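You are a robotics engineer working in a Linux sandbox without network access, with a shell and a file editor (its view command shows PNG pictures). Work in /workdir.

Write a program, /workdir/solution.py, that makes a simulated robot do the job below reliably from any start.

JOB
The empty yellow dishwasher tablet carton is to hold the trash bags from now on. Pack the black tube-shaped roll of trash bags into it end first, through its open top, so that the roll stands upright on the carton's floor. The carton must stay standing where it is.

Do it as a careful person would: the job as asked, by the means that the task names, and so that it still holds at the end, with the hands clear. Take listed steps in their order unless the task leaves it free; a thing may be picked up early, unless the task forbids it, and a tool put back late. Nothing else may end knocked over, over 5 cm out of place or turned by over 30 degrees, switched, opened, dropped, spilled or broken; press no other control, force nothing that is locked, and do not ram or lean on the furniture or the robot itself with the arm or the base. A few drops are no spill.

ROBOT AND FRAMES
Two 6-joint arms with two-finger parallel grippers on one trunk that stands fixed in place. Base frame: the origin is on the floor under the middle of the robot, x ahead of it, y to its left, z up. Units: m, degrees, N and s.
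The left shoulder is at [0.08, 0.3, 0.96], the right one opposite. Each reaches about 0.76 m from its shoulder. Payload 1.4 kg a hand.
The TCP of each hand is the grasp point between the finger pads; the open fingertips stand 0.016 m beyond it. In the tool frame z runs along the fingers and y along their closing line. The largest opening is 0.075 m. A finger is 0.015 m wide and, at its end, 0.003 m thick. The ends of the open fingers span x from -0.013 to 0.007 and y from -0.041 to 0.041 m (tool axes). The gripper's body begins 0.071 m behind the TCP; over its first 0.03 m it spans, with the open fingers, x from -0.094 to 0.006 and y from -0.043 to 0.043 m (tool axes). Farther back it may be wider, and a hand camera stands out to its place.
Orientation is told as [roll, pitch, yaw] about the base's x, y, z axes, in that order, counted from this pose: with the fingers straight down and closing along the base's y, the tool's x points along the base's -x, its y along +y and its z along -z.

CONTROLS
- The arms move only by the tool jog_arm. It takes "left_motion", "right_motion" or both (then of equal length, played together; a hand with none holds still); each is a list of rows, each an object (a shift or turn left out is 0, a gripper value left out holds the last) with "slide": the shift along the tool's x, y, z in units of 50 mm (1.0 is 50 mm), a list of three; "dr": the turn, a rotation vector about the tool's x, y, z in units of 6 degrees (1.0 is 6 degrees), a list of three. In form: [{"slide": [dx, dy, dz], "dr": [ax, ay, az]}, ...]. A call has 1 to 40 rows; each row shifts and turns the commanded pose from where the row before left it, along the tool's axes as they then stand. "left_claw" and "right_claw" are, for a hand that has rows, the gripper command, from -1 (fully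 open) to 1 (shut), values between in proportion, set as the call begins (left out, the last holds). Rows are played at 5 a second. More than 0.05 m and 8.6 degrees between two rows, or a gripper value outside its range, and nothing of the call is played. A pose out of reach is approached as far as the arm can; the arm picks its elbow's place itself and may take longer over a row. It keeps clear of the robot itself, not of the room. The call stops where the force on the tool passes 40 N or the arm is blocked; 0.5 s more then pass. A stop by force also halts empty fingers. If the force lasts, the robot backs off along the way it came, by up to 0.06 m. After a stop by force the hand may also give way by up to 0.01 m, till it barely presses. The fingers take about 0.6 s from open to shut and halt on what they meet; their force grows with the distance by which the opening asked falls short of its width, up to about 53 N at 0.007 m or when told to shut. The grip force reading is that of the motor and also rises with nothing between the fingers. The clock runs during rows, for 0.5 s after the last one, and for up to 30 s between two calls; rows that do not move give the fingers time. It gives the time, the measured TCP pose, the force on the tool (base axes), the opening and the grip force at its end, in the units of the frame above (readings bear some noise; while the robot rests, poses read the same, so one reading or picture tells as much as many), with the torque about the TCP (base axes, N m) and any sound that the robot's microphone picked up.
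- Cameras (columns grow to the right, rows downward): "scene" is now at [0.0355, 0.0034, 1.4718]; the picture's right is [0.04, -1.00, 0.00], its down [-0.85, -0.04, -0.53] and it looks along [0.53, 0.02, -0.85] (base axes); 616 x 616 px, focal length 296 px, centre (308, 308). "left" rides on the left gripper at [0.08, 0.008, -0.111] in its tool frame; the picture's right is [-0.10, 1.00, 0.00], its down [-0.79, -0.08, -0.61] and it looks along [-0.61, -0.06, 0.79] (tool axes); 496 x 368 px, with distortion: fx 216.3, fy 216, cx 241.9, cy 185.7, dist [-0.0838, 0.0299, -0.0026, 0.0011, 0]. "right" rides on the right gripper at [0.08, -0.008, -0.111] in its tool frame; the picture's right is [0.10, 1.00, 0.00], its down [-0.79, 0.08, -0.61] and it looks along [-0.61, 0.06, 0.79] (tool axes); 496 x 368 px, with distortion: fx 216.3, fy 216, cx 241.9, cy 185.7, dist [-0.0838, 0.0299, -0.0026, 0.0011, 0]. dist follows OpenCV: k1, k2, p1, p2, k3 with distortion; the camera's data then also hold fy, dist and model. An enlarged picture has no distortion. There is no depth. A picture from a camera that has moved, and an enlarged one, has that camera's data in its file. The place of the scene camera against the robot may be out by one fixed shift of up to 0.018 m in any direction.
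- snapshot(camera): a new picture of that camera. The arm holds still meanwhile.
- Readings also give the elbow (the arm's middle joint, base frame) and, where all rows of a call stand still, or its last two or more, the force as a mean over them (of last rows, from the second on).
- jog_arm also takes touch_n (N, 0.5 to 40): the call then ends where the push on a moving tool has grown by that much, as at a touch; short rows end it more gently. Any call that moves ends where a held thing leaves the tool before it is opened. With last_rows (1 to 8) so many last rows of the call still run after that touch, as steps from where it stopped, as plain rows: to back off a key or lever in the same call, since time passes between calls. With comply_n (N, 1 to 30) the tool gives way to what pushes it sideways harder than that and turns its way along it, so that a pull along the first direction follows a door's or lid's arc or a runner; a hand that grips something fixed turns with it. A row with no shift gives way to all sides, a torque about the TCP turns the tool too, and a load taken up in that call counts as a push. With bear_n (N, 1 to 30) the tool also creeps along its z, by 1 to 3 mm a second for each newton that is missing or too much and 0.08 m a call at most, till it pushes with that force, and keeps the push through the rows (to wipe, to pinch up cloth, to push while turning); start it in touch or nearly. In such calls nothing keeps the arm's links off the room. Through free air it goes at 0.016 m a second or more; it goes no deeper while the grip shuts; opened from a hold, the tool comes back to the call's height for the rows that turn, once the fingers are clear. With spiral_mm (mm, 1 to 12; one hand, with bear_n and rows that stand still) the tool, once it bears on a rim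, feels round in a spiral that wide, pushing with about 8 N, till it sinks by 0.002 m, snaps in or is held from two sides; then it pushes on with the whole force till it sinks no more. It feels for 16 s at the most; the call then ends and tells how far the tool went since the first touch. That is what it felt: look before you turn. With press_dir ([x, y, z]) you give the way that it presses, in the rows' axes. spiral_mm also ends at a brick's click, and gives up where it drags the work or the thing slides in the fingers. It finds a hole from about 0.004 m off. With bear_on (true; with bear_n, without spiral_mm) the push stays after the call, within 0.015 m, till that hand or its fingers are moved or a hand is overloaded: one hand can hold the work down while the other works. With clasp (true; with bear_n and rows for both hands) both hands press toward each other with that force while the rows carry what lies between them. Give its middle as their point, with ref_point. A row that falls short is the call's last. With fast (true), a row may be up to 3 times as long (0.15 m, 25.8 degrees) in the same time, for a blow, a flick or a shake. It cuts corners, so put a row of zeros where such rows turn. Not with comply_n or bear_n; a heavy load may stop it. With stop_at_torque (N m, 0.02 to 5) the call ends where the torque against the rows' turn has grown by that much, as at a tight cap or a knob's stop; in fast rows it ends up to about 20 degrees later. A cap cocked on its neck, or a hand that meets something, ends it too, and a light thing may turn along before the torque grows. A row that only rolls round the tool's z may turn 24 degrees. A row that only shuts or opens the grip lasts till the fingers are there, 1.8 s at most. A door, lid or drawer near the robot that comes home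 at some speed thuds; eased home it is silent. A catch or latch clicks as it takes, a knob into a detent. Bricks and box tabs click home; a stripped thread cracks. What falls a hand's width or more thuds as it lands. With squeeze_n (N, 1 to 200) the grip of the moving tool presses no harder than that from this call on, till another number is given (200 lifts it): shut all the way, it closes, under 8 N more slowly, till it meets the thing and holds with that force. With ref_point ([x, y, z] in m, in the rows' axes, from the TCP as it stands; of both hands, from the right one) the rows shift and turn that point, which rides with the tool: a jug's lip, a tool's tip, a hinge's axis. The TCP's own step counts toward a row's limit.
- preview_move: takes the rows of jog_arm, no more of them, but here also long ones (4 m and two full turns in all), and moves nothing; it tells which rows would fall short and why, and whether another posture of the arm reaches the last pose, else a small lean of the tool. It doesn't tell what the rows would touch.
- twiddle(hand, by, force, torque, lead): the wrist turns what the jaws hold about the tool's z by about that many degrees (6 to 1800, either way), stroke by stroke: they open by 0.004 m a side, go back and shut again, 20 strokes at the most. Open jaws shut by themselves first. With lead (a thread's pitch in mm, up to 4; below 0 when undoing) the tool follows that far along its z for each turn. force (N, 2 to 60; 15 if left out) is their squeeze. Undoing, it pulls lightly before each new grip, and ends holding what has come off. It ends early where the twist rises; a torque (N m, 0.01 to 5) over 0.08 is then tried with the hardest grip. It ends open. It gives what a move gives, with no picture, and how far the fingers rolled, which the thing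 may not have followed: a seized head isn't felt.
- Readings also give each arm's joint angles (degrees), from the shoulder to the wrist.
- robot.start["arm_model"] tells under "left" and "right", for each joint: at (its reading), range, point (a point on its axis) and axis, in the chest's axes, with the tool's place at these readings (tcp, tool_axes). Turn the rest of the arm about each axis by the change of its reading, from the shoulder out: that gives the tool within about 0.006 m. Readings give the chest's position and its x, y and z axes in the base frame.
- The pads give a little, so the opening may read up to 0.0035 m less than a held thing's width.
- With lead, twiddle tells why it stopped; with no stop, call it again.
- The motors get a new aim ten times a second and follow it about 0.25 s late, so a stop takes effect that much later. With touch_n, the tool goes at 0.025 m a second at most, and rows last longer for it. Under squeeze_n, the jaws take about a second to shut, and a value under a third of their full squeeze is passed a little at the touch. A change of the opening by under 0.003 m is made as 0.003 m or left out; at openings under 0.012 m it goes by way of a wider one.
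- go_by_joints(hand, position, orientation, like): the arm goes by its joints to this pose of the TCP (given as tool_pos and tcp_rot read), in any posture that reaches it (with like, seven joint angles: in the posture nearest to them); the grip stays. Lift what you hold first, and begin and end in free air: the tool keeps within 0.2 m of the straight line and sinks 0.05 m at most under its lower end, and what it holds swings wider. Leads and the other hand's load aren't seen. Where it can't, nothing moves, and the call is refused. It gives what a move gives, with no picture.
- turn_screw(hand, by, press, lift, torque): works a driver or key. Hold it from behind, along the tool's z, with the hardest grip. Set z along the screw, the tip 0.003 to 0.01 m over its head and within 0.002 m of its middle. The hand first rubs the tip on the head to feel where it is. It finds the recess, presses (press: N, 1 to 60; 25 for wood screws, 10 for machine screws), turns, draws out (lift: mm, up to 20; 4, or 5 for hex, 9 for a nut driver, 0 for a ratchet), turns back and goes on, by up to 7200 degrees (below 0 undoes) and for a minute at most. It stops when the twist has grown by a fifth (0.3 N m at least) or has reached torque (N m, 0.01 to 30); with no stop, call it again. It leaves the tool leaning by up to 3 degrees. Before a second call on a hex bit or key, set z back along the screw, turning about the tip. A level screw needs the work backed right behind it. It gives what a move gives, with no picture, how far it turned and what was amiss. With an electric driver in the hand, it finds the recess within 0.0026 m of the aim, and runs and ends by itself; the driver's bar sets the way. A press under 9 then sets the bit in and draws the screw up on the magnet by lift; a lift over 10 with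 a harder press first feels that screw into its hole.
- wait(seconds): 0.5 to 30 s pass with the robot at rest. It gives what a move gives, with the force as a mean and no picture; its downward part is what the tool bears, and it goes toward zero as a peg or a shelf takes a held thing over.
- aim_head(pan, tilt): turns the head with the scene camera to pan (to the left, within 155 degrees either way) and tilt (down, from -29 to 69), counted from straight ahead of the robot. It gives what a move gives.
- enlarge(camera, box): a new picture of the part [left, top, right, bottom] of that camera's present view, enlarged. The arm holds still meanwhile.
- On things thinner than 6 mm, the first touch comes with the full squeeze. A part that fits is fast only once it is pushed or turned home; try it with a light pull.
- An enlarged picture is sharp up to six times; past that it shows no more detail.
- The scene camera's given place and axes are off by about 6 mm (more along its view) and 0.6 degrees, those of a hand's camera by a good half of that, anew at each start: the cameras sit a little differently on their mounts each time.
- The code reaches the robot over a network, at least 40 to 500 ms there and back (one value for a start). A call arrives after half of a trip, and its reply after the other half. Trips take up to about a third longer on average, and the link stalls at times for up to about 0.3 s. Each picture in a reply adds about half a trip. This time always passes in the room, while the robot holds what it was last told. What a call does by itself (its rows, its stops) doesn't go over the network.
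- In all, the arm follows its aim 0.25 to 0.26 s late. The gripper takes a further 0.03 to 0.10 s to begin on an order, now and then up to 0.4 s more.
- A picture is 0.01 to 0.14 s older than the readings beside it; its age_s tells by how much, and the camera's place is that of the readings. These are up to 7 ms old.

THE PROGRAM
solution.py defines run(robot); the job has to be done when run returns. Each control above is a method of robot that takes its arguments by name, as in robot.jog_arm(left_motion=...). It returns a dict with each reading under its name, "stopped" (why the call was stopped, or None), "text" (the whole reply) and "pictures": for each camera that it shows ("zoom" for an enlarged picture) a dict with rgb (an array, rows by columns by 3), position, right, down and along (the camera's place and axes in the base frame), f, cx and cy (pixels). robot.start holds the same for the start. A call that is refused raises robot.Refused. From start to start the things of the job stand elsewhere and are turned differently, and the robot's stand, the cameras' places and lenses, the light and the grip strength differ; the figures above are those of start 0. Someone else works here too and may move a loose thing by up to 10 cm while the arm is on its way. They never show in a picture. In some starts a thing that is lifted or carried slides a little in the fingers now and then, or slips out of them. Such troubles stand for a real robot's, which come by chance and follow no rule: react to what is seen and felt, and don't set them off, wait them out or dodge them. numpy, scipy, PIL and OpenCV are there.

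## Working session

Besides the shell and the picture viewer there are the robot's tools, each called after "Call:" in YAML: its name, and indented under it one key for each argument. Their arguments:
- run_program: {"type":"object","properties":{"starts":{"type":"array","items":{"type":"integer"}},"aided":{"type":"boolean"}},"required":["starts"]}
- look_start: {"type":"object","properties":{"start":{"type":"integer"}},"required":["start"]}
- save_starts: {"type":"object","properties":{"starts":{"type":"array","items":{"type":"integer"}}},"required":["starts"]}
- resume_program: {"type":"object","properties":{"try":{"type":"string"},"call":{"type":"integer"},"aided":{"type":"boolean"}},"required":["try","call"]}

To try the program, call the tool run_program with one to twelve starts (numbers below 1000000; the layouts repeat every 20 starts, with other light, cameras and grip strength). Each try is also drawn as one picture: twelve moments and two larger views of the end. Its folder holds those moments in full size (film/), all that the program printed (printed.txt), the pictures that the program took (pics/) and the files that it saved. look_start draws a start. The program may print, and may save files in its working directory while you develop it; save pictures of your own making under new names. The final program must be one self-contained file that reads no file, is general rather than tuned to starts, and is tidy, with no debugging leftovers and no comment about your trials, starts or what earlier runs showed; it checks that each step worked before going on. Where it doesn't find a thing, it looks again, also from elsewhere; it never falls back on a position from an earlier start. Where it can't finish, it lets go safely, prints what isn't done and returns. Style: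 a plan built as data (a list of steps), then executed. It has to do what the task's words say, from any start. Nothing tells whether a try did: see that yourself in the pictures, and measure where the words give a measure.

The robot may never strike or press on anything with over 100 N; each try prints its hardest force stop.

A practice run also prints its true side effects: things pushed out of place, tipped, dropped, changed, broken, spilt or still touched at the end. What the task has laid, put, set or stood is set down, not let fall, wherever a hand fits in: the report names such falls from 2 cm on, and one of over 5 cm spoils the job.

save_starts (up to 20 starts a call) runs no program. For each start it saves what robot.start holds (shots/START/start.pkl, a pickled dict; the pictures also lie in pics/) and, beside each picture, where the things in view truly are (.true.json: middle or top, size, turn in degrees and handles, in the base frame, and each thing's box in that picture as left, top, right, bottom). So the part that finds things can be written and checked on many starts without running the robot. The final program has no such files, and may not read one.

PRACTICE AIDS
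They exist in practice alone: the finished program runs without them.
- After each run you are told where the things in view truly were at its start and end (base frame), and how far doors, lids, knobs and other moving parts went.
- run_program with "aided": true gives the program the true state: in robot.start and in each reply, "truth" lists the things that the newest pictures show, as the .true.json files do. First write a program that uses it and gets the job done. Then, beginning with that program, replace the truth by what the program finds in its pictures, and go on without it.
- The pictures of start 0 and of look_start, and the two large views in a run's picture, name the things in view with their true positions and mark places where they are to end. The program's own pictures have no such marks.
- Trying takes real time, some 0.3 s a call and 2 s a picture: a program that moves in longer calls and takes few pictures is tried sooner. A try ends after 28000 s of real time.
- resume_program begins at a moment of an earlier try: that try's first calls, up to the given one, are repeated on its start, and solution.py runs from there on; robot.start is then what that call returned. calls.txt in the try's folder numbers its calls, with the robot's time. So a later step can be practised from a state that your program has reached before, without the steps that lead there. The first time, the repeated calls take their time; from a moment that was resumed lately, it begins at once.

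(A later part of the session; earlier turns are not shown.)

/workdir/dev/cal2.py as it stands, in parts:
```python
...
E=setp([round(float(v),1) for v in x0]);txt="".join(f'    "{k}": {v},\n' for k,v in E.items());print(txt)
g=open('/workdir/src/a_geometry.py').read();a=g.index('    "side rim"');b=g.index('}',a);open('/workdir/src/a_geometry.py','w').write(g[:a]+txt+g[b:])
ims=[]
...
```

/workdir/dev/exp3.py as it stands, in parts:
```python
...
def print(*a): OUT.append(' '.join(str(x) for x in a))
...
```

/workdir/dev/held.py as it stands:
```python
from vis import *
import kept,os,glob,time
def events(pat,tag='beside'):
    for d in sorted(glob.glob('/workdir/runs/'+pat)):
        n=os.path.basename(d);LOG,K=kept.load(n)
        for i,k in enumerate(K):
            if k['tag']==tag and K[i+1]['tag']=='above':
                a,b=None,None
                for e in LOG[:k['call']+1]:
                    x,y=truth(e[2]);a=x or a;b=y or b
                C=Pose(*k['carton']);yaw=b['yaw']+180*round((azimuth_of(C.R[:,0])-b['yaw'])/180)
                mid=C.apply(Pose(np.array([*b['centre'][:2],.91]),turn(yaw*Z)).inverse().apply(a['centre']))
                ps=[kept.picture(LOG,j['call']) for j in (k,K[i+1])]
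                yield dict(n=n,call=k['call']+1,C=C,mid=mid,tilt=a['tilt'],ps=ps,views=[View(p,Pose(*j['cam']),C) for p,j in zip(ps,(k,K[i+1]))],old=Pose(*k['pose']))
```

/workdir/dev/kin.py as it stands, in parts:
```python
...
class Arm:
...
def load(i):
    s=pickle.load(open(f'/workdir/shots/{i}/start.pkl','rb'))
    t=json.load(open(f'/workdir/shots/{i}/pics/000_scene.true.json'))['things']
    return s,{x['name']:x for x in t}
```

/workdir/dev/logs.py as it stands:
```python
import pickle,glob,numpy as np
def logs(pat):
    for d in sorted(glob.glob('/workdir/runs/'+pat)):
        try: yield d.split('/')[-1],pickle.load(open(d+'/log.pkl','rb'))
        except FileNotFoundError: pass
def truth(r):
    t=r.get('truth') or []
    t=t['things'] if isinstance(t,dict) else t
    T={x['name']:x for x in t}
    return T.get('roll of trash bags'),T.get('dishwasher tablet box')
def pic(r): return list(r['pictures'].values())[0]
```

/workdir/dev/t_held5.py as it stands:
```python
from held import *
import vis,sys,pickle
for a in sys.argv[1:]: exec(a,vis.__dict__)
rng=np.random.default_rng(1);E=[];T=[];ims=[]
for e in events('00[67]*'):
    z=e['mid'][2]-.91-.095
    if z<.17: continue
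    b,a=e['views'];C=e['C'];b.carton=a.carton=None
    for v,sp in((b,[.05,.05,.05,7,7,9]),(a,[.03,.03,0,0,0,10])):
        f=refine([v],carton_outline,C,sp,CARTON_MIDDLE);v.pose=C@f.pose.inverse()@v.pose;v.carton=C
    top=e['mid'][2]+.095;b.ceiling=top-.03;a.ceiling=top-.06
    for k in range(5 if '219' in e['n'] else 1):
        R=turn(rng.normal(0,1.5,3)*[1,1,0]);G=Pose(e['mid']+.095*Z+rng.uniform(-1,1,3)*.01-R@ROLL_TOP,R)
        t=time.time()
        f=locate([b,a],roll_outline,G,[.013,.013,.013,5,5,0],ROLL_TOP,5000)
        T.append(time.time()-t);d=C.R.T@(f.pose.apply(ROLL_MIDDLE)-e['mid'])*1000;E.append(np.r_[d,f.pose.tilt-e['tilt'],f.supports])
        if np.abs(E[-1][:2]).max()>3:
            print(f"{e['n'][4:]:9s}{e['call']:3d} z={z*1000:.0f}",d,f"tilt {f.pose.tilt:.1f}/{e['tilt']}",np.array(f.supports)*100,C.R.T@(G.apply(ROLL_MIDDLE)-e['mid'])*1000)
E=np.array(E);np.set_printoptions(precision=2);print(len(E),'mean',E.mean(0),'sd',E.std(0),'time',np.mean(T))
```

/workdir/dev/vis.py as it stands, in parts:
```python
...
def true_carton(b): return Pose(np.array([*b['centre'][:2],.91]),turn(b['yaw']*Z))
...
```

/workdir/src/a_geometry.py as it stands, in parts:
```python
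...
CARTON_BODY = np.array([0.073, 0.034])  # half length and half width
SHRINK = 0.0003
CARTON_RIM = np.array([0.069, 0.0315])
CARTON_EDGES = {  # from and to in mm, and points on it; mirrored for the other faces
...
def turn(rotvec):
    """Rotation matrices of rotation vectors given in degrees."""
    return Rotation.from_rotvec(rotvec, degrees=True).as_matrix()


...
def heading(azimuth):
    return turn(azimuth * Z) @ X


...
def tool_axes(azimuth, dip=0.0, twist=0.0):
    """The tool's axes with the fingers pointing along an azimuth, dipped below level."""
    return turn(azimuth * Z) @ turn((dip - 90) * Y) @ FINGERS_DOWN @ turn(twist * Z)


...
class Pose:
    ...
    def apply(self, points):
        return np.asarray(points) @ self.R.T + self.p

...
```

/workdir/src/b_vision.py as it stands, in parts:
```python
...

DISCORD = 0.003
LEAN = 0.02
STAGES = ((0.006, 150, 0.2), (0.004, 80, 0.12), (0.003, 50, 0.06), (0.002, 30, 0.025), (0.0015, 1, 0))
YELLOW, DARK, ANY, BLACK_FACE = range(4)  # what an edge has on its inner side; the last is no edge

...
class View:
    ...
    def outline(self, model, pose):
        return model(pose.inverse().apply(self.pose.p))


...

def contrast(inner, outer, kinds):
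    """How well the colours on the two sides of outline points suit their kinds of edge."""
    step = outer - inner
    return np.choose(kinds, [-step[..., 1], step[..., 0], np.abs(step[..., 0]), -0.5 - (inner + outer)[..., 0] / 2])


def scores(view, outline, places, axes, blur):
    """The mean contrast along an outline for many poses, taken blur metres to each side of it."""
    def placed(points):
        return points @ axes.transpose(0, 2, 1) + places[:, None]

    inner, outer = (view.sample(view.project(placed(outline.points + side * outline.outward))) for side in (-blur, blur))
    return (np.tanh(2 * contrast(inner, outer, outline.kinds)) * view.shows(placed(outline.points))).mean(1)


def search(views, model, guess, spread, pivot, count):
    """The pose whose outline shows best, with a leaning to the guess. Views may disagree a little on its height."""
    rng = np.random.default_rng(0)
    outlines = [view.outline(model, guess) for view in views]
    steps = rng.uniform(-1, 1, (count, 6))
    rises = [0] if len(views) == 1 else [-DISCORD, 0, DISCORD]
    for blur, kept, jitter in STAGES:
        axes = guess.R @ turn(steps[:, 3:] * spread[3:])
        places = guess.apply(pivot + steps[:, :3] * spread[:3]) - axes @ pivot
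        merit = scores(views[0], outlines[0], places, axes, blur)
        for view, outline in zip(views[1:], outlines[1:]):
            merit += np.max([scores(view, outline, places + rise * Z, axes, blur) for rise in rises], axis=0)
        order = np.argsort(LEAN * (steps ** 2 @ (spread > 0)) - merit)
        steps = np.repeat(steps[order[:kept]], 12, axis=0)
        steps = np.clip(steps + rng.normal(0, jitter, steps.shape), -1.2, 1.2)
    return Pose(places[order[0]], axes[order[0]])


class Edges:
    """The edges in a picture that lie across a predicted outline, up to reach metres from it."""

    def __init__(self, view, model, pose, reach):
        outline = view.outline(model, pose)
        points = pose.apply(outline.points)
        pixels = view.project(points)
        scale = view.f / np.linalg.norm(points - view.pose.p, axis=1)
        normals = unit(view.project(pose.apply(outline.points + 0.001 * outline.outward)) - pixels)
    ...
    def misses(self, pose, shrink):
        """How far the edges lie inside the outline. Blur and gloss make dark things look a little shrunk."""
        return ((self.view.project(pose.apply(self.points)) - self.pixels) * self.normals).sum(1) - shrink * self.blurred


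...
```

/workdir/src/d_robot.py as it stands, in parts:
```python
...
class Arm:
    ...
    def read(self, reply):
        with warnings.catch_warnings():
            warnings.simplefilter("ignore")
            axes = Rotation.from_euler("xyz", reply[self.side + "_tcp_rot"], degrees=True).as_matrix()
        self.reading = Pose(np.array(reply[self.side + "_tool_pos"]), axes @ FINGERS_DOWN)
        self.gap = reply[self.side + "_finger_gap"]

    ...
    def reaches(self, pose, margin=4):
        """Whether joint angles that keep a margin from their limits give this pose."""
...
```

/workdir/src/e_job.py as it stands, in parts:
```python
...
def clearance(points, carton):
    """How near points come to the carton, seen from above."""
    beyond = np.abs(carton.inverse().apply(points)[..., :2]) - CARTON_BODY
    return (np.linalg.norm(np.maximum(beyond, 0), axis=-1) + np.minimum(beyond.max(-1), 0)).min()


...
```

View /tmp/a.png

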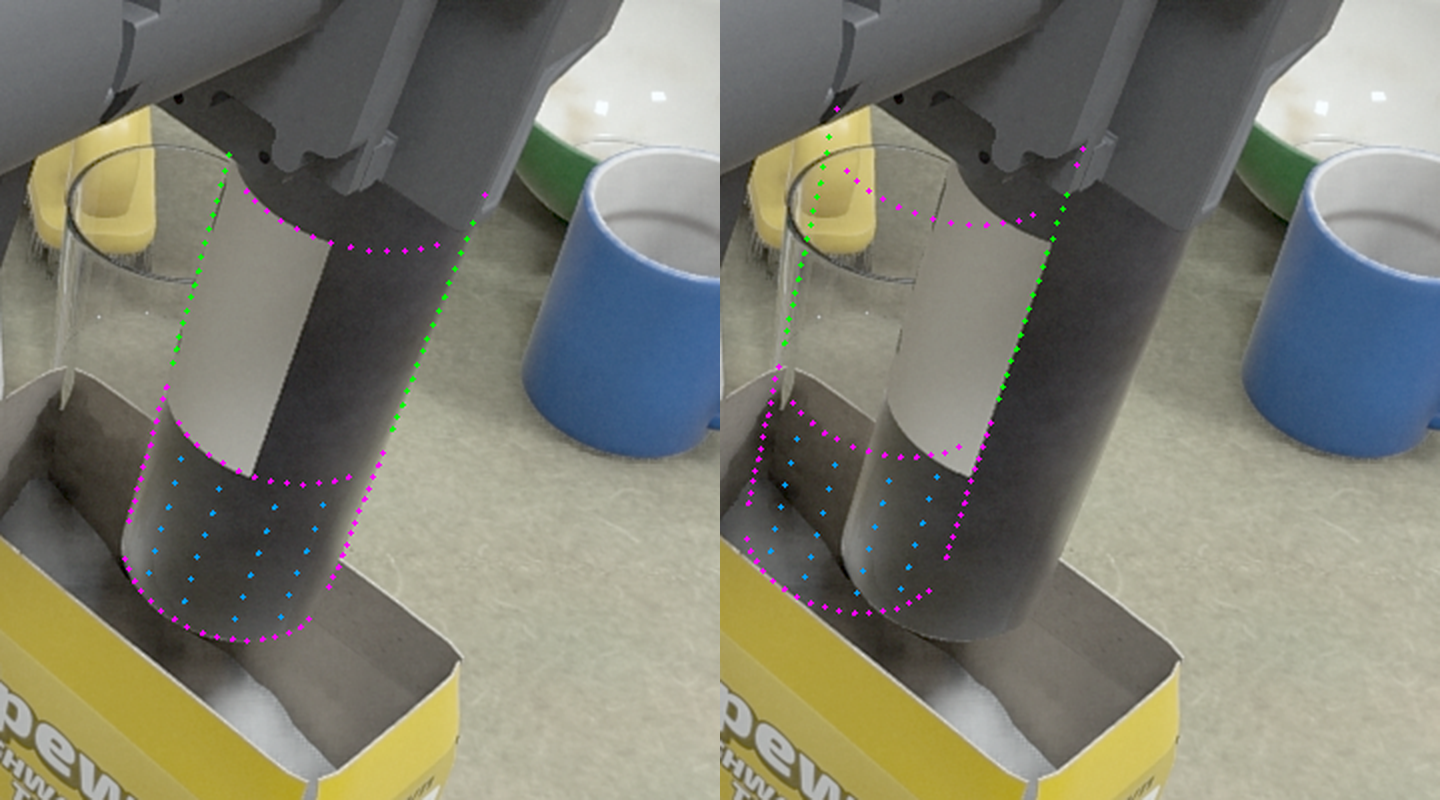

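```bash
cd /workdir && python - <<'E'
s=open('/workdir/src/b_vision.py').read()
old=s[s.index('def contrast('):s.index('def scores')]
new='''def contrast(inner, outer, kinds):
    """How well the colours on the two sides of outline points suit their kinds of edge."""
    step = outer - inner
    gloss = np.minimum(-step[..., 0], GLOSS - inner[..., 0])  # glossy black is lighter than a shadow behind it
    black = -0.5 - (inner + outer)[..., 0] / 2
    return np.choose(kinds, [-step[..., 1], np.maximum(step[..., 0], gloss), np.abs(step[..., 0]), black])


'''
s=s.replace(old,new).replace('LEAN = 0.02','GLOSS = -0.3\nLEAN = 0.02',1)
s=s.replace('rises = [0] if len(views) == 1 else [-DISCORD, 0, DISCORD]','rises = RISES').replace('LEAN = 0.02','RISES = [-0.003, 0, 0.003]\nLEAN = 0.02',1)
open('/workdir/src/b_vision.py','w').write(s)
E
cd dev; (python t_held5.py > /tmp/o1 &  python t_held5.py RISES=[0] > /tmp/o2; wait); cat /tmp/o1; echo; cat /tmp/o2;  python t_held4.py RISES=[0]
```

```text
75 mean [ 0.57  0.18 -0.92 -0.03  0.63  0.8 ] sd [0.5  0.68 0.64 0.48 0.07 0.09] time 1.7642514737447104

75 mean [ 0.57  0.18 -0.91 -0.03  0.63  0.8 ] sd [0.51 0.68 0.64 0.47 0.07 0.09] time 0.8356140486399333
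start203  48 z=202 [ 1.   2.4 -0.4] tilt 0.7/2 [62.1 92.1]
start214  59 z=113 [ 0.3 -0.2 -2.4] tilt 1.3/1 [74.2 68.2]
start216  47 z=198 [ 1.3  0.3 -0.9] tilt 2.5/2 [44.4 85.1]
start217  57 z=155 [0.3 2.9 0.2] tilt 0.8/2 [72.5 66.3]
start217  61 z=110 [ 1.   0.1 -2.3] tilt 2.7/4 [87.7 62.3]
71 mean [ 0.42  0.18 -0.6  -0.2   0.68  0.8 ] sd [0.58 0.87 0.78 0.52 0.11 0.11] time 0.599633169845796
```

```bash
cd /workdir && python - <<'E'
s=open('/workdir/src/b_vision.py').read()
old=s[s.index('def search('):s.index('class Edges')]
new='''def search(views, model, guess, spread, pivot, count):
    """The pose whose outline shows best, with a leaning to the guess."""
    rng = np.random.default_rng(0)
    outlines = [view.outline(model, guess) for view in views]
    steps = rng.uniform(-1, 1, (count, 6))
    for blur, kept, jitter in ((0.006, 120, 0.2), (0.004, 70, 0.12), (0.003, 40, 0.06), (0.002, 25, 0.025), (0.0015, 1, 0)):
        axes = guess.R @ turn(steps[:, 3:] * spread[3:])
        places = guess.apply(pivot + steps[:, :3] * spread[:3]) - axes @ pivot
        merit = sum(scores(view, outline, places, axes, blur) for view, outline in zip(views, outlines))
        order = np.argsort(0.01 * steps ** 2 @ (spread > 0) - merit)
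        steps = np.repeat(steps[order[:kept]], 12, axis=0)
        steps = np.clip(steps + rng.normal(0, jitter, steps.shape), -1.2, 1.2)
    return Pose(places[order[0]], axes[order[0]])


'''
s=s.replace(old,new)
s=s[:s.index('DISCORD = ')]+'''SHRINK = 0.0003  # blur and gloss make things look about this much smaller
DISCORD = 0.003  # two views may disagree on a height by about this much
'''+s[s.index('YELLOW, DARK, ANY'):]
s=s.replace('GLOSS - inner','-0.3 - inner').replace(' Blur and gloss make dark things look a little shrunk.','')
open('/workdir/src/b_vision.py','w').write(s)
s=open('/workdir/src/a_geometry.py').read().replace('SHRINK = 0.0003\n','')
open('/workdir/src/a_geometry.py','w').write(s)
E
cd dev; cat > t_lay.py <<'E'
from vis import *
import kin,json
np.set_printoptions(precision=0)
for i in range(20):
    s,t=kin.load(i);a,b=t['roll of trash bags'],t['dishwasher tablet box']
    C=true_carton(b);r=np.array(a['centre'])
    L,R=np.array([.06,.3]),np.array([.06,-.3])
    print(i,'roll',r[:2]*1000,'carton',C.p[:2]*1000,round(b['yaw']%180),'diff',(r-C.p)[:2]*1000,'gap %.0f'%(clearance(r[None],C)*1000-26),'L: %.0f %.0f  R: %.0f %.0f'%tuple(1000*np.linalg.norm(p[:2]-q) for q in(L,R) for p in(r,C.p)),
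      np.array(s['left_tool_pos'])*1000,np.array(s['right_tool_pos'])*1000,np.array(s['head pan, tilt']),[ (k[:8],*(np.array(v['centre'][:2])*1000).round().astype(int).tolist()) for k,v in t.items() if v not in (a,b) and 'centre' in v and v['centre'][0]<.66 and abs(v['centre'][1])<.5][:3])
E
python t_lay.py; python t_held5.py
```

```text
0 roll [434. 140.] carton [429.   7.] 129 diff [  5. 133.] gap 34 L: 407 471  R: 577 480 [ 309.  300. 1033.] [ 235. -461. 1035.] [ 2. 58.] [('spoon', 655, 297), ('cucumber', 625, 85), ('mug', 605, -290)]
1 roll [470. 281.] carton [440. -57.] 124 diff [ 30. 338.] gap 236 L: 410 521  R: 711 451 [267. 582. 889.] [ 310. -303.  887.] [16. 53.] [('cutlery ', 569, -97), ('mug', 655, -290)]
2 roll [485. 121.] carton [422. -85.] 133 diff [ 63. 206.] gap 130 L: 461 528  R: 598 421 [307. 302. 885.] [ 307. -302.  884.] [-1. 53.] [('cutlery ', 569, -147), ('wide ute', 565, 468)]
3 roll [447.  99.] carton [553. -61.] 9 diff [-106.  160.] gap 115 L: 436 611  R: 556 548 [306. 300. 885.] [ 308. -303.  885.] [11. 48.] [('cutlery ', 619, -147), ('wide ute', 615, 468)]
4 roll [460. 250.] carton [506. -98.] 170 diff [-46. 348.] gap 277 L: 403 598  R: 680 490 [293. 376. 885.] [ 307. -302.  885.] [ 1. 54.] [('wide ute', 565, 468), ('cutlery ', 569, -147)]
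5 roll [563.  18.] carton [476. -60.] 90 diff [87. 78.] gap 27 L: 577 550  R: 595 480 [306. 300. 884.] [ 304. -300.  884.] [10. 39.] [('cutlery ', 569, -197), ('wide ute', 565, 418)]
6 roll [508. 300.] carton [539.  57.] 80 diff [-31. 243.] gap 140 L: 448 537  R: 749 597 [306. 302. 886.] [ 308. -299.  885.] [11. 42.] [('cutlery ', 569, -97), ('mug', 655, -290)]
7 roll [454.  72.] carton [ 422. -141.] 53 diff [ 32. 213.] gap 109 L: 455 571  R: 542 395 [307. 300. 884.] [ 306. -300.  884.] [ 6. 54.] [('cutlery ', 569, -197), ('wide ute', 565, 418)]
8 roll [491.  71.] carton [507. -65.] 3 diff [-16. 136.] gap 77 L: 488 577  R: 569 505 [306. 300. 885.] [ 306. -301.  884.] [ 6. 44.] [('wide ute', 565, 368), ('cutlery ', 569, -247)]
9 roll [538. 203.] carton [414. -74.] 66 diff [124. 277.] gap 204 L: 488 515  R: 694 420 [306. 298. 885.] [ 306. -302.  884.] [ 2. 56.] [('cutlery ', 569, -97), ('mug', 655, -290)]
10 roll [533. 205.] carton [471. -96.] 101 diff [ 62. 301.] gap 201 L: 482 571  R: 692 459 [307. 300. 885.] [ 306. -301.  885.] [ 5. 43.] [('cutlery ', 619, -197), ('wide ute', 615, 418)]
11 roll [573.  59.] carton [ 417. -126.] 107 diff [156. 185.] gap 153 L: 567 556  R: 626 397 [306. 302. 885.] [ 306. -300.  884.] [-9. 56.] [('cutlery ', 569, -197), ('wide ute', 565, 418)]
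12 roll [431. 132.] carton [452. -55.] 13 diff [-21. 187.] gap 127 L: 407 529  R: 569 462 [308. 302. 885.] [ 306. -297.  884.] [ 5. 60.] [('cutlery ', 569, -147), ('wide ute', 565, 468)]
13 roll [551. 244.] carton [460. -25.] 50 diff [ 91. 269.] gap 178 L: 494 515  R: 733 485 [305. 298. 885.] [ 307. -298.  885.] [12. 48.] [('cutlery ', 569, -97), ('mug', 655, -290)]
14 roll [581.  64.] carton [ 447. -179.] 99 diff [134. 243.] gap 174 L: 572 616  R: 636 405 [308. 298. 885.] [ 307. -301.  884.] [-9. 42.] [('cutlery ', 569, -197), ('wide ute', 565, 418)]
15 roll [518. 194.] carton [505. -74.] 120 diff [ 13. 268.] gap 163 L: 470 581  R: 674 499 [302. 297. 888.] [ 307. -302.  885.] [-2. 48.] [('cutlery ', 569, -147), ('wide ute', 565, 468)]
16 roll [561.  98.] carton [472. -60.] 19 diff [ 89. 158.] gap 81 L: 540 547  R: 640 477 [303. 300. 890.] [ 306. -300.  884.] [ 0. 48.] [('cutlery ', 569, -147), ('wide ute', 565, 468)]
17 roll [558. 214.] carton [519. -53.] 161 diff [ 39. 267.] gap 205 L: 505 579  R: 716 521 [308. 301. 885.] [ 303. -300.  885.] [ 1. 40.] [('cutlery ', 619, -97)]
18 roll [416. 123.] carton [ 382. -132.] 68 diff [ 34. 255.] gap 153 L: 398 539  R: 553 363 [ 306.  302. 1033.] [ 238. -461. 1034.] [ 6. 50.] [('wide ute', 515, 418), ('mug', 605, -390), ('potato', 635, 85)]
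19 roll [565. 215.] carton [414. -98.] 42 diff [151. 313.] gap 241 L: 512 533  R: 721 408 [305. 300. 887.] [ 306. -300.  884.] [ 9. 50.] [('cutlery ', 569, -147), ('wide ute', 565, 468)]
75 mean [ 0.57  0.19 -0.91 -0.03  0.63  0.8 ] sd [0.51 0.68 0.65 0.47 0.07 0.1 ] time 0.7772682762145996
```

```bash
cd /workdir/dev; cat > t_reach.py <<'E'
from vis import *
import kin,time
class R: pass
r=R();r.start=kin.load(0)[0];arm=Arm(r,'left');print(arm.base,arm.limits.tolist())
def maxr(z,dip,twist=0,swing=0,bearing=-20):
    ok=[d for d in np.arange(.2,.8,.02) if arm.reaches(Pose(arm.base+d*heading(bearing)+z*Z,tool_axes(bearing+swing,dip,twist)))]
    return f'{min(ok):.2f}-{max(ok):.2f}' if ok else None
t=time.time()
for z in (.94,1.0,1.03): print(z,[(d,maxr(z,d)) for d in (90,75,60,45)])
print('twist',[(tw,maxr(.94,90,tw)) for tw in (-170,-135,-90,90,135,170)])
for z in (1.08,1.2,1.28): print(z,[(s,maxr(z,0,0,s)) for s in (0,-20,-40,-60,-75)])
print(time.time()-t)
E
python t_reach.py
```

```text
[0.1 0.3 0. ] [[-148.0, 173.0], [-88.0, 118.0], [2.0, 175.0], [-88.0, 88.0], [2.0, 178.0], [-118.0, 118.0]]
0.94 [(90, '0.20-0.40'), (75, '0.20-0.50'), (60, '0.20-0.56'), (45, '0.20-0.64')]
1.0 [(90, '0.20-0.32'), (75, '0.20-0.46'), (60, '0.20-0.54'), (45, '0.20-0.60')]
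1.03 [(90, None), (75, '0.20-0.42'), (60, '0.20-0.52'), (45, '0.20-0.60')]
twist [(-170, None), (-135, None), (-90, '0.20-0.44'), (90, '0.20-0.44'), (135, None), (170, None)]
1.08 [(0, '0.22-0.74'), (-20, '0.20-0.72'), (-40, '0.24-0.70'), (-60, '0.42-0.64'), (-75, None)]
1.2 [(0, '0.20-0.68'), (-20, '0.20-0.68'), (-40, '0.24-0.64'), (-60, '0.42-0.58'), (-75, None)]
1.28 [(0, '0.20-0.62'), (-20, '0.20-0.60'), (-40, '0.24-0.56'), (-60, '0.42-0.52'), (-75, None)]
11.343620538711548
```

```bash
cd /workdir; cut -c1-190 runs/007_start217/out.txt | grep -v "watch \[\|carton moved" | sed -n '1,200p'
```

```text
  0   0.0 == raise_hands
  1   2.1 left move [290.3 301.8 994.8] err [-2.6  0.6 -5.2] [-0.   1.  -0.2] lag [-2.6  0.6 -5.2] 75.00
  2   6.2 left move [ 314.8  299.7 1124.3] err [-5.1 -0.3  4.3] [-0.  -0.8  0.1] lag [0.1 0.2 1.7] 75.00
  3   8.3 right move [ 285.2 -301.2  998.1] err [-2.8 -1.  -1.9] [-0.   0.7  0.1] lag [-2.8 -1.  -1.9] 75.00
  4  12.4 right move [ 317.3 -300.1 1124.8] err [-2.6 -0.1  4.8] [ 0.1 -0.4 -0.5] lag [-0.6 -1.1  2. ] 75.00
  4  12.4 == find_carton
  7  13.7 carton [518.9 -66.2 915.6] 0.68 0.80 0.95
  7  13.7 == find_roll
  9  13.7 roll [562.3 202.1 905.2] 0.49 0.46 0.59
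  9  13.7       TRUE mid [-50.1 265.2  95. ] error [ 2.2  1.7 -4.8] tilt 0 0.49 box [0.52 -0.05 1.00] 0
  9  13.7 == choose_hands
  9  13.7 hands left -11.03 -0.01
  9  13.7 == post_watcher
 10  21.1 right move [ 417.3 -192.4 1112.9] err [ 0.4 -2.5 -3.4] [0.1 0.1 0.6] lag [-1.4 -1.5 -2.3] 75.00
 11  21.1 == approach
 12  25.1 left move [ 445.6  226.8 1213. ] err [-0.9  2.1 -7. ] [-0.6  0.7 -0.1] lag [-0.7  2.3 -5.3] 75.00
 14  25.1 roll [562.4 202.  905.1] 0.44 0.44 0.60
 14  25.1       TRUE mid [-50.1 265.2  95. ] error [ 2.3  1.7 -4.9] tilt 0 0.44 box [0.52 -0.05 1.00] 0
 15  28.7 left move [ 446.3  223.4 1093.5] err [-0.2 -1.3  8.5] [ 0.4 -0.9 -0. ] lag [-0.8  1.1  3.2] 75.00
 16  29.8 left move [ 446.2  223.9 1085.6] err [-0.3 -0.8  0.6] [ 0.3 -0.4  0. ] lag [-1.   0.3  3.8] 75.00
 17  29.8 fingers [ 2.4 -0.9 -0. ] 0.64 1.00
 18  29.8 ahead [-40.6  13.2 109.5] [-7.3 13.9 25.9] [-0.5  1.4 -0. ] 0.62 0.84
 19  32.5 left move [ 509.7  211.3 1081.9] err [-0.6 -1.  -3.1] [-0.1  0.   0.3] lag [-2.3 -0.2 -0.4] 75.00
 20  32.5 ahead [-18.3   1.6  50.9] [-3.   1.  -0.4] [ -6.  -15.9   0. ] 0.54 0.57
 21  35.2 left move [ 563.5  202.3 1083.6] err [-0.7  0.6 -1.4] [0.2 1.2 0.3] lag [-3.3  0.1 -3.1] 75.00
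 22  36.3 left move [ 564.2  201.4 1085.4] err [-0.  -0.3  0.4] [ 0.4  0.1 -0. ] lag [-3.3 -0.3 -2.8] 75.00
 23  36.3 ahead [-21.8  -1.6  -6.5] [-5.6 -0.8  6.2] [ 1.5  6.4 -0. ] 0.46 0.63
 24  38.3 left move [ 568.1  202.2 1080.8] err [ 3.8  0.4 -4.2] [-0.2 -0.1 -0.4] lag [-0.6  0.3 -7.5] 75.00
 25  39.4 left move [ 565.9  202.1 1084.4] err [ 1.6  0.3 -0.6] [-0.2  0.   0. ] lag [ 1.   0.7 -8. ] 75.00
 26  40.5 left move [ 564.7  202.  1088.2] err [0.4 0.2 3.2] [-0.1 -0.4  0. ] lag [ 1.4  0.9 -4.8] 75.00
 27  41.6 left move [ 564.7  201.2 1087.6] err [ 0.4 -0.6  2.6] [ 0.2 -0.3  0.1] lag [ 1.8  0.3 -2.2] 75.00
 28  41.6 ahead [-15.3  -1.    0.7] [ 2.  -1.3  1.7] [-0.3 -1.5 -0. ] 0.58 0.65
 29  43.2 left move [ 562.4  202.7 1090.6] err [-1.9  1.   5.6] [ 0.2 -0.   0. ] lag [-0.7  2.   2.3] 75.00
 30  44.3 left move [ 564.8  200.3 1086.7] err [ 0.5 -1.4  1.7] [-0.  -0.3 -0. ] lag [-0.1  0.5  4. ] 75.00
 31  45.4 left move [ 564.2  201.  1084.8] err [-0.1 -0.7 -0.2] [-0.  -0.1 -0.1] lag [-0.2 -0.2  3.8] 75.00
 32  45.4 ahead [-15.5   0.7  -2.3] [-0.7  0.4 -0.7] [ 0.4  0.6 -0. ] 0.57 0.71
 32  45.4 == take_hold
 34  48.1   grip [-16.3   0.1  -1.4] [-0.4  1.3] 0.42 0.61
 34  48.1 == lift
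 35  51.7 left move [ 568.   200.8 1261.6] err [  3.4  -0.  -28.4] [ 0.2  4.6 -0. ] lag [  2.6   0.1 -25.7] 51.00
 36  53.0 left move [ 566.2  201.2 1288.9] err [ 1.6  0.4 -1.1] [ 0.3  0.6 -0. ] lag [  4.5   0.5 -26.8] 51.00
 37  53.0   grip [-16.3   0.1  -1.4] [-0.4  1.3] 0.43 0.62
 37  53.0 == carry
 39  57.5 left move [ 506.4  -62.6 1286.3] err [-0.3  0.2 -2.5] [-0.7  0.4  0.2] lag [  3.9  -1.4 -30.3] 51.00
 39  57.5 == line_up
 40  57.5   grip [-16.5   0.1  -1.4] [-0.4  1.3] 0.37 0.53
 42  57.5 held [-19.3  -2.6 194.8] [0.1 0.3] surprise [-4.  -3.2 -6.9] first [-0.9 -2.8 -0.3] 0.67 0.68 [0.54 0.45]
 42  57.5       TRUE mid [-20.2  -2.7 290. ] error [ 1.   0.5 -0.2] tilt 1 0.27 box [0.52 -0.05 1.00] 0
 43  60.2 left move [ 505.7  -66.4 1280.3] err [-1.  -3.5  1.7] [ 0.2 -0.2 -0.1] lag [  2.2  -3.7 -29.6] 51.00
 44  61.2 left move [ 508.1  -63.1 1280.5] err [ 1.4 -0.2  1.9] [ 0.1 -0.1 -0.1] lag [  3.5  -3.8 -27.7] 51.00
 45  62.4 left move [ 507.9  -63.2 1280.6] err [ 1.2 -0.3  2. ] [ 0.1 -0.1 -0.1] lag [  4.7  -4.  -25.6] 51.00
 46  63.5 left move [ 508.8  -65.1 1271. ] err [ 2.1 -2.2 -7.6] [0.  0.7 0.1] lag [  6.8  -6.1 -33.2] 51.00
 47  63.5   grip [-16.5   0.1  -1.4] [-0.4  1.3] 0.39 0.55
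 49  63.5 held [-15.6  -1.9 185.2] [ 0.2 -0.2] surprise [-2.1 -1.3 -1.3] first [-0.9 -2.2  0.2] 0.60 0.64 [0.55 0.40]
 49  63.5       TRUE mid [-14.8  -3.  282. ] error [-0.5  0.8 -1.8] tilt 1 0.25 box [0.52 -0.05 1.00] 0
 50  66.7 left move [ 506.8  -63.6 1270.6] err [ 0.  -0.7  0. ] [0.  0.2 0.2] lag [  6.3  -6.5 -34.2] 51.00
 51  66.7   grip [-16.5   0.1  -1.4] [-0.4  1.3] 0.39 0.55
 53  66.7 held [-15.2  -1.1 185.8] [ 0.  -0.2] surprise [-0.4 -1.2 -0.2] first [-1.2 -2.8  0.1] 0.63 0.68 [0.57 0.43]
 53  66.7       TRUE mid [-15.2  -2.  283. ] error [-0.   0.6 -2.2] tilt 1 0.24 box [0.52 -0.05 1.00] 0
 53  66.7 == lower
 54  69.8 left move [ 509.   -63.2 1238.6] err [ 2.2 -0.4  0. ] [-0.3  0.4  0.2] lag [  7.7  -6.5 -35.2] 51.00
 55  69.8   grip [-16.4   0.1  -1.4] [-0.4  1.3] 0.41 0.56
 57  69.8 held [-13.6   3.8 155.4] [0.4 2.9] surprise [0.6 2.  1.6] first [ 3.1  9.7 -1.6] 0.46 0.70 [0.56 0.38]
 57  69.8       TRUE mid [-13.    0.8 250. ] error [0.1 7.8 0.3] tilt 2 2.97 box [0.52 -0.05 1.00] 0
 58  73.5 left move [ 506.6  -63.2 1195.2] err [-0.2 -0.3  1.6] [ 0.6 -0.4 -0.3] lag [  7.8  -4.7 -34.8] 51.00
 59  73.5   grip [-16.4   0.1  -1.4] [-0.4  1.3] 0.40 0.56
 61  73.5 held [-12.7   0.4 110.2] [-0.3 -3.2] surprise [ 2.3  1.2 -0.2] first [-0.6 -2.6 -1.3] 0.37 0.81 [0.80 0.46]
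 61  73.5       TRUE mid [-14.2  -4.9 205. ] error [ 1.  -0.1  0. ] tilt 4 3.25 box [0.52 -0.05 1.00] 0
 62  78.4 left move [ 503.1  -60.  1131. ] err [-3.6  2.8  7.4] [ 0.  -0.2  0.6] lag [  2.4  -3.2 -28.6] 51.00
 63  79.7 left move [ 505.3  -60.5 1130.4] err [-1.4  2.3  6.8] [-0.  -1.1 -0.3] lag [  0.7  -1.  -21.8] 51.00
 64  79.7   grip [-16.4   0.1  -1.4] [-0.4  1.3] 0.10 0.63
 65  82.5 left move [ 508.3  -64.5 1103.8] err [ 1.6 -1.7  0.8] [-0.   0.3 -0.3] lag [  1.2  -1.5 -22.1] 51.00
 66  83.8 left move [ 506.9  -63.  1100.5] err [ 0.2 -0.2  3.5] [-0.1 -1.1 -0.1] lag [  1.5  -1.7 -18.5] 51.00
 67  85.1 left move [ 506.7  -62.7 1100.5] err [-0.   0.1  7.5] [-0.1 -1.3  0.1] lag [  1.3  -1.3 -11. ] 51.00
 68  85.1       TRUE mid [-14.5  -0.8 112. ] error [ 2.1  0.4 -0.1] tilt 1 1.33 box [0.52 -0.05 1.00] 0
 69  85.1 == let_go
 71  89.8 left move [ 446.   -13.9 1142.2] err [ 1.6 -1.5  1. ] [-0.1 -0.   0. ] lag [ 2.6 -2.8 -3.6] 75.00
 72  93.7 left move [ 318.7  299.9 1222.4] err [-1.2 -0.1  2.4] [ 0.5 -0.5  0.3] lag [ 2.2 -0.7 -1.5] 75.00
 72  93.7 == inspect
 74  93.7 end [-6.6  1.7  0.9] [0.3 0.1] 0.18 0.49 [0.57 0.58]
 74  93.7       TRUE mid [-12.6  -0.1  98. ] error [ 6.5  1.9 -2.1] tilt 0 0.30 box [0.52 -0.05 1.00] 0
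 74  93.7 == withdraw
 75  96.3 left move [ 317.6  301.6 1222.4] err [-2.3  1.6  2.4] [-0.1 -0.6  0.1] lag [-0.1  0.9  0.9] 75.00
 76 101.4 right move [ 323.3 -301.3 1216.2] err [ 3.4 -1.3 -3.8] [-0.5  0.1 -0. ] lag [ 1.5 -0.3 -4.2] 75.00
```

```bash
cd /workdir; for s in 214 203; do cut -c1-150 runs/007_start$s/out.txt | sed -n '/== lift/,/== lower/p' | grep "move \[\|held"; done; grep -h " ahead" runs/00[67]*/out.txt | awk '$0~/ahead/' | grep -v XX | python -c "
import sys,re
for l in sys.stdin:
    n=[float(x) for x in re.findall(r'-?\d+\.?\d*',l)]
    if n[4]>80: print(n[5:10],end=' ')
"; python - <<'E'
import pickle
L,K=pickle.load(open('/workdir/runs/007_start214/dev.pkl','rb'))
for i in (33,34): print(L[i][0],L[i][2].get('text','')[:900])
E
```

```text
 30  45.4 left move [ 583.9   56.5 1260.3] err [  3.8  -1.8 -29.7] [ 0.2  4.5 -0.2] lag [  2.5  -1.4 -27.4] 50.90
 31  46.8 left move [ 581.    58.6 1292.5] err [0.9 0.3 2.5] [-0.2  0.1 -0.2] lag [  3.6  -1.  -24.9] 50.90
 34  51.2 left move [ 441.5 -170.7 1286.1] err [ 2.7 -0.2 -0.5] [-0.3  0.2 -0. ] lag [  4.7  -2.1 -26.5] 50.90
 37  51.2 held [-16.9  -1.1 197.9] [ 0.6 -1.2] surprise [-3.6  2.2 -5.7] first [-3.  -3.4 -0.4] 0.57 0.64 [0.52 0.51]
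 38  54.6 left move [ 437.8 -172.7 1274.6] err [-1.  -2.2 -1.8] [0.  0.3 0.1] lag [  2.4  -3.9 -29.4] 50.90
 39  55.6 left move [ 439.2 -170.6 1276.3] err [ 0.4 -0.1 -0.1] [0.  0.2 0.2] lag [  2.9  -4.2 -29.4] 50.90
 42  55.6 held [-12.8  -1.5 193.5] [ 0.4 -0.4] surprise [-1.6 -2.  -0.2] first [-2.4 -2.8 -0.3] 0.57 0.62 [0.52 0.46]
 43  58.9 left move [ 444.3 -175.9 1258. ] err [  5.5  -5.4 -10.4] [ 0.2  1.2 -0.3] lag [  7.5  -9.3 -41.1] 50.90
 44  60.2 left move [ 440.5 -171.8 1267.9] err [ 1.7 -1.3 -0.5] [ 0.3 -0.1 -0.3] lag [ 10.  -11.1 -41.3] 50.90
 45  61.2 left move [ 437.9 -169.3 1271.7] err [-0.9  1.2  3.3] [-0.1 -0.4 -0.2] lag [  9.3  -9.7 -38.1] 50.90
 46  62.3 left move [ 437.8 -169.6 1271.3] err [-1.   0.9  2.9] [-0.1 -0.3 -0.2] lag [  8.2  -8.5 -35.3] 50.90
 49  62.3 held [-15.6   0.3 188. ] [ 0.1 -0.1] surprise [ 1.2  1.5 -0.5] first [-2.2 -2.7 -0.4] 0.57 0.62 [0.52 0.44]
 32  49.3 left move [ 449.9   92.1 1269.6] err [ -0.1  -0.9 -20.4] [ 0.1  3.7 -0. ] lag [  0.7  -0.5 -23.7] 50.60
 33  50.6 left move [ 450.6   93.2 1290.3] err [0.6 0.2 0.3] [-0.4 -0.2  0. ] lag [  1.2  -0.3 -23.4] 50.60
 36  54.2 left move [ 538.3  -62.2 1288.7] err [-1.7  6.   0.1] [-0.7  0.  -0.3] lag [ -1.    6.5 -24.1] 50.60
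 37  55.1 left move [ 537.3  -64.8 1289.9] err [-2.7  3.4  1.3] [-0.5 -0.2 -0.3] lag [ -3.6  10.  -22.8] 50.60
 38  56.2 left move [ 538.4  -67.2 1285.6] err [-1.6  1.  -3. ] [0.2 0.2 0.1] lag [ -5.   11.2 -25.8] 50.60
 41  56.2 held [ 17.9  -1.6 197.2] [0.4 1.9] surprise [-4.9 -2.3 -4.2] first [-3.  -4.2 -1.3] 0.69 0.75 [0.55 0.70]
 42  60.1 left move [ 539.4  -70.5 1280.3] err [-0.6 -2.3  1.7] [0.1 0.8 1. ] lag [ -6.6   9.1 -25.1] 50.60
 43  61.2 left move [ 547.8  -74.2 1258.2] err [  7.8  -6.  -20.4] [-0.   1.7 -0.4] lag [  1.2   2.6 -45.7] 50.60
 44  62.7 left move [ 536.2  -64.3 1291.8] err [-3.8  3.9 13.2] [ 0.4 -1.8 -0.3] lag [ -1.4   5.9 -32.6] 50.60
 45  64.0 left move [ 536.8  -65.9 1285.2] err [-3.2  2.3  6.6] [ 0.1 -0.4 -0.1] lag [ -5.4   8.9 -25.8] 50.60
 48  64.0 held [ 13.3  -1.5 201.3] [ 0.4 -0.6] surprise [-0.  -1.   0.9] first [-3.3 -3.9 -1.5] 0.69 0.71 [0.54 0.68]
 49  67.9 left move [ 546.1  -72.9 1256.2] err [  6.1  -4.7 -14.5] [-0.1  1.5  0. ] lag [ -0.2   5.2 -41.2] 50.60
 50  69.4 left move [ 539.4  -67.5 1272.9] err [-0.6  0.7  2.2] [-0.2 -0.1  0.1] lag [  0.    5.2 -39.1] 50.60
 51  70.5 left move [ 540.4  -67.7 1269.1] err [ 0.4  0.5 -1.6] [-0.2  0.2  0.1] lag [  0.3   5.7 -40.6] 50.60
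 52  71.6 left move [ 540.2  -68.  1269.1] err [ 0.2  0.2 -1.6] [0.1 0.1 0.1] lag [  0.6   5.8 -42.2] 50.60
 55  71.6 held [ 11.7  -1.4 183.7] [-0.1  0.5] surprise [-0.8 -0.3 -0.9] first [-3.  -4.  -1.2] 0.66 0.73 [0.59 0.65]
[-8.6, 7.4, 6.0, -4.3, 5.8] [5.3, -0.7, 11.9, 5.6, -1.1] [24.2, 6.4, -1.7, 2.2, 0.4] [4.7, 1.8, 7.5, 2.9, 3.1] [2.7, 6.8, 3.3, 0.0, 5.3] [11.5, -7.0, 0.9, 2.3, 3.3] [-4.3, -4.5, 26.0, 0.0, 0.6] [-2.1, 3.2, 28.2, -5.5, -4.1] [32.8, 3.7, -22.6, 1.9, 6.6] [-7.3, 13.9, 25.9, -0.5, 1.4] [-10.5, 0.7, 5.6, -1.0, 4.7] [18.0, -1.9, -15.8, 4.4, 5.7] jog_arm time_s: 51.2
left_tool_pos: [0.4362, -0.1613, 1.3043]
left_tcp_rot: [-165.8, -83.6, 114.9]
left_force: [-1.7, 2.7, -4.9]
left_torque: [-0.04, -0.01, 0.03]
left_finger_gap: 0.0509
left_grip_force: 53.2
left_joint angles: [50.6, 24.9, 0.0, 49.8, 9.1, 89.8, 1.6]
left_elbow: [0.1429, 0.1989, 1.2]
right_tool_pos: [0.3073, -0.2706, 1.116]
right_tcp_rot: [-82.2, -0.1, 122.9]
right_force: [0.0, 1.6, -1.0]
right_torque: [0.0, -0.03, -0.05]
right_finger_gap: 0.0749
right_grip_force: 0.0
right_joint angles: [-15.3, -66.0, 0.0, 149.7, 18.0, 42.3, -98.6]
right_elbow: [-0.153, -0.2418, 1.0671]
left joints allow a turn about the tool's z of: [110.0, -110.0]
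chest position: [0.0001, -0.0001, 0.9598]
chest axes: [[1.0, 0.0, 0.0], [0.0, 1.0, 0.0], [0.0, 0.0, 1.0]]
head pan, tilt: [2.9, 46.0]
enlarge 1.38 times; it has an f, cx and cy of its own
```

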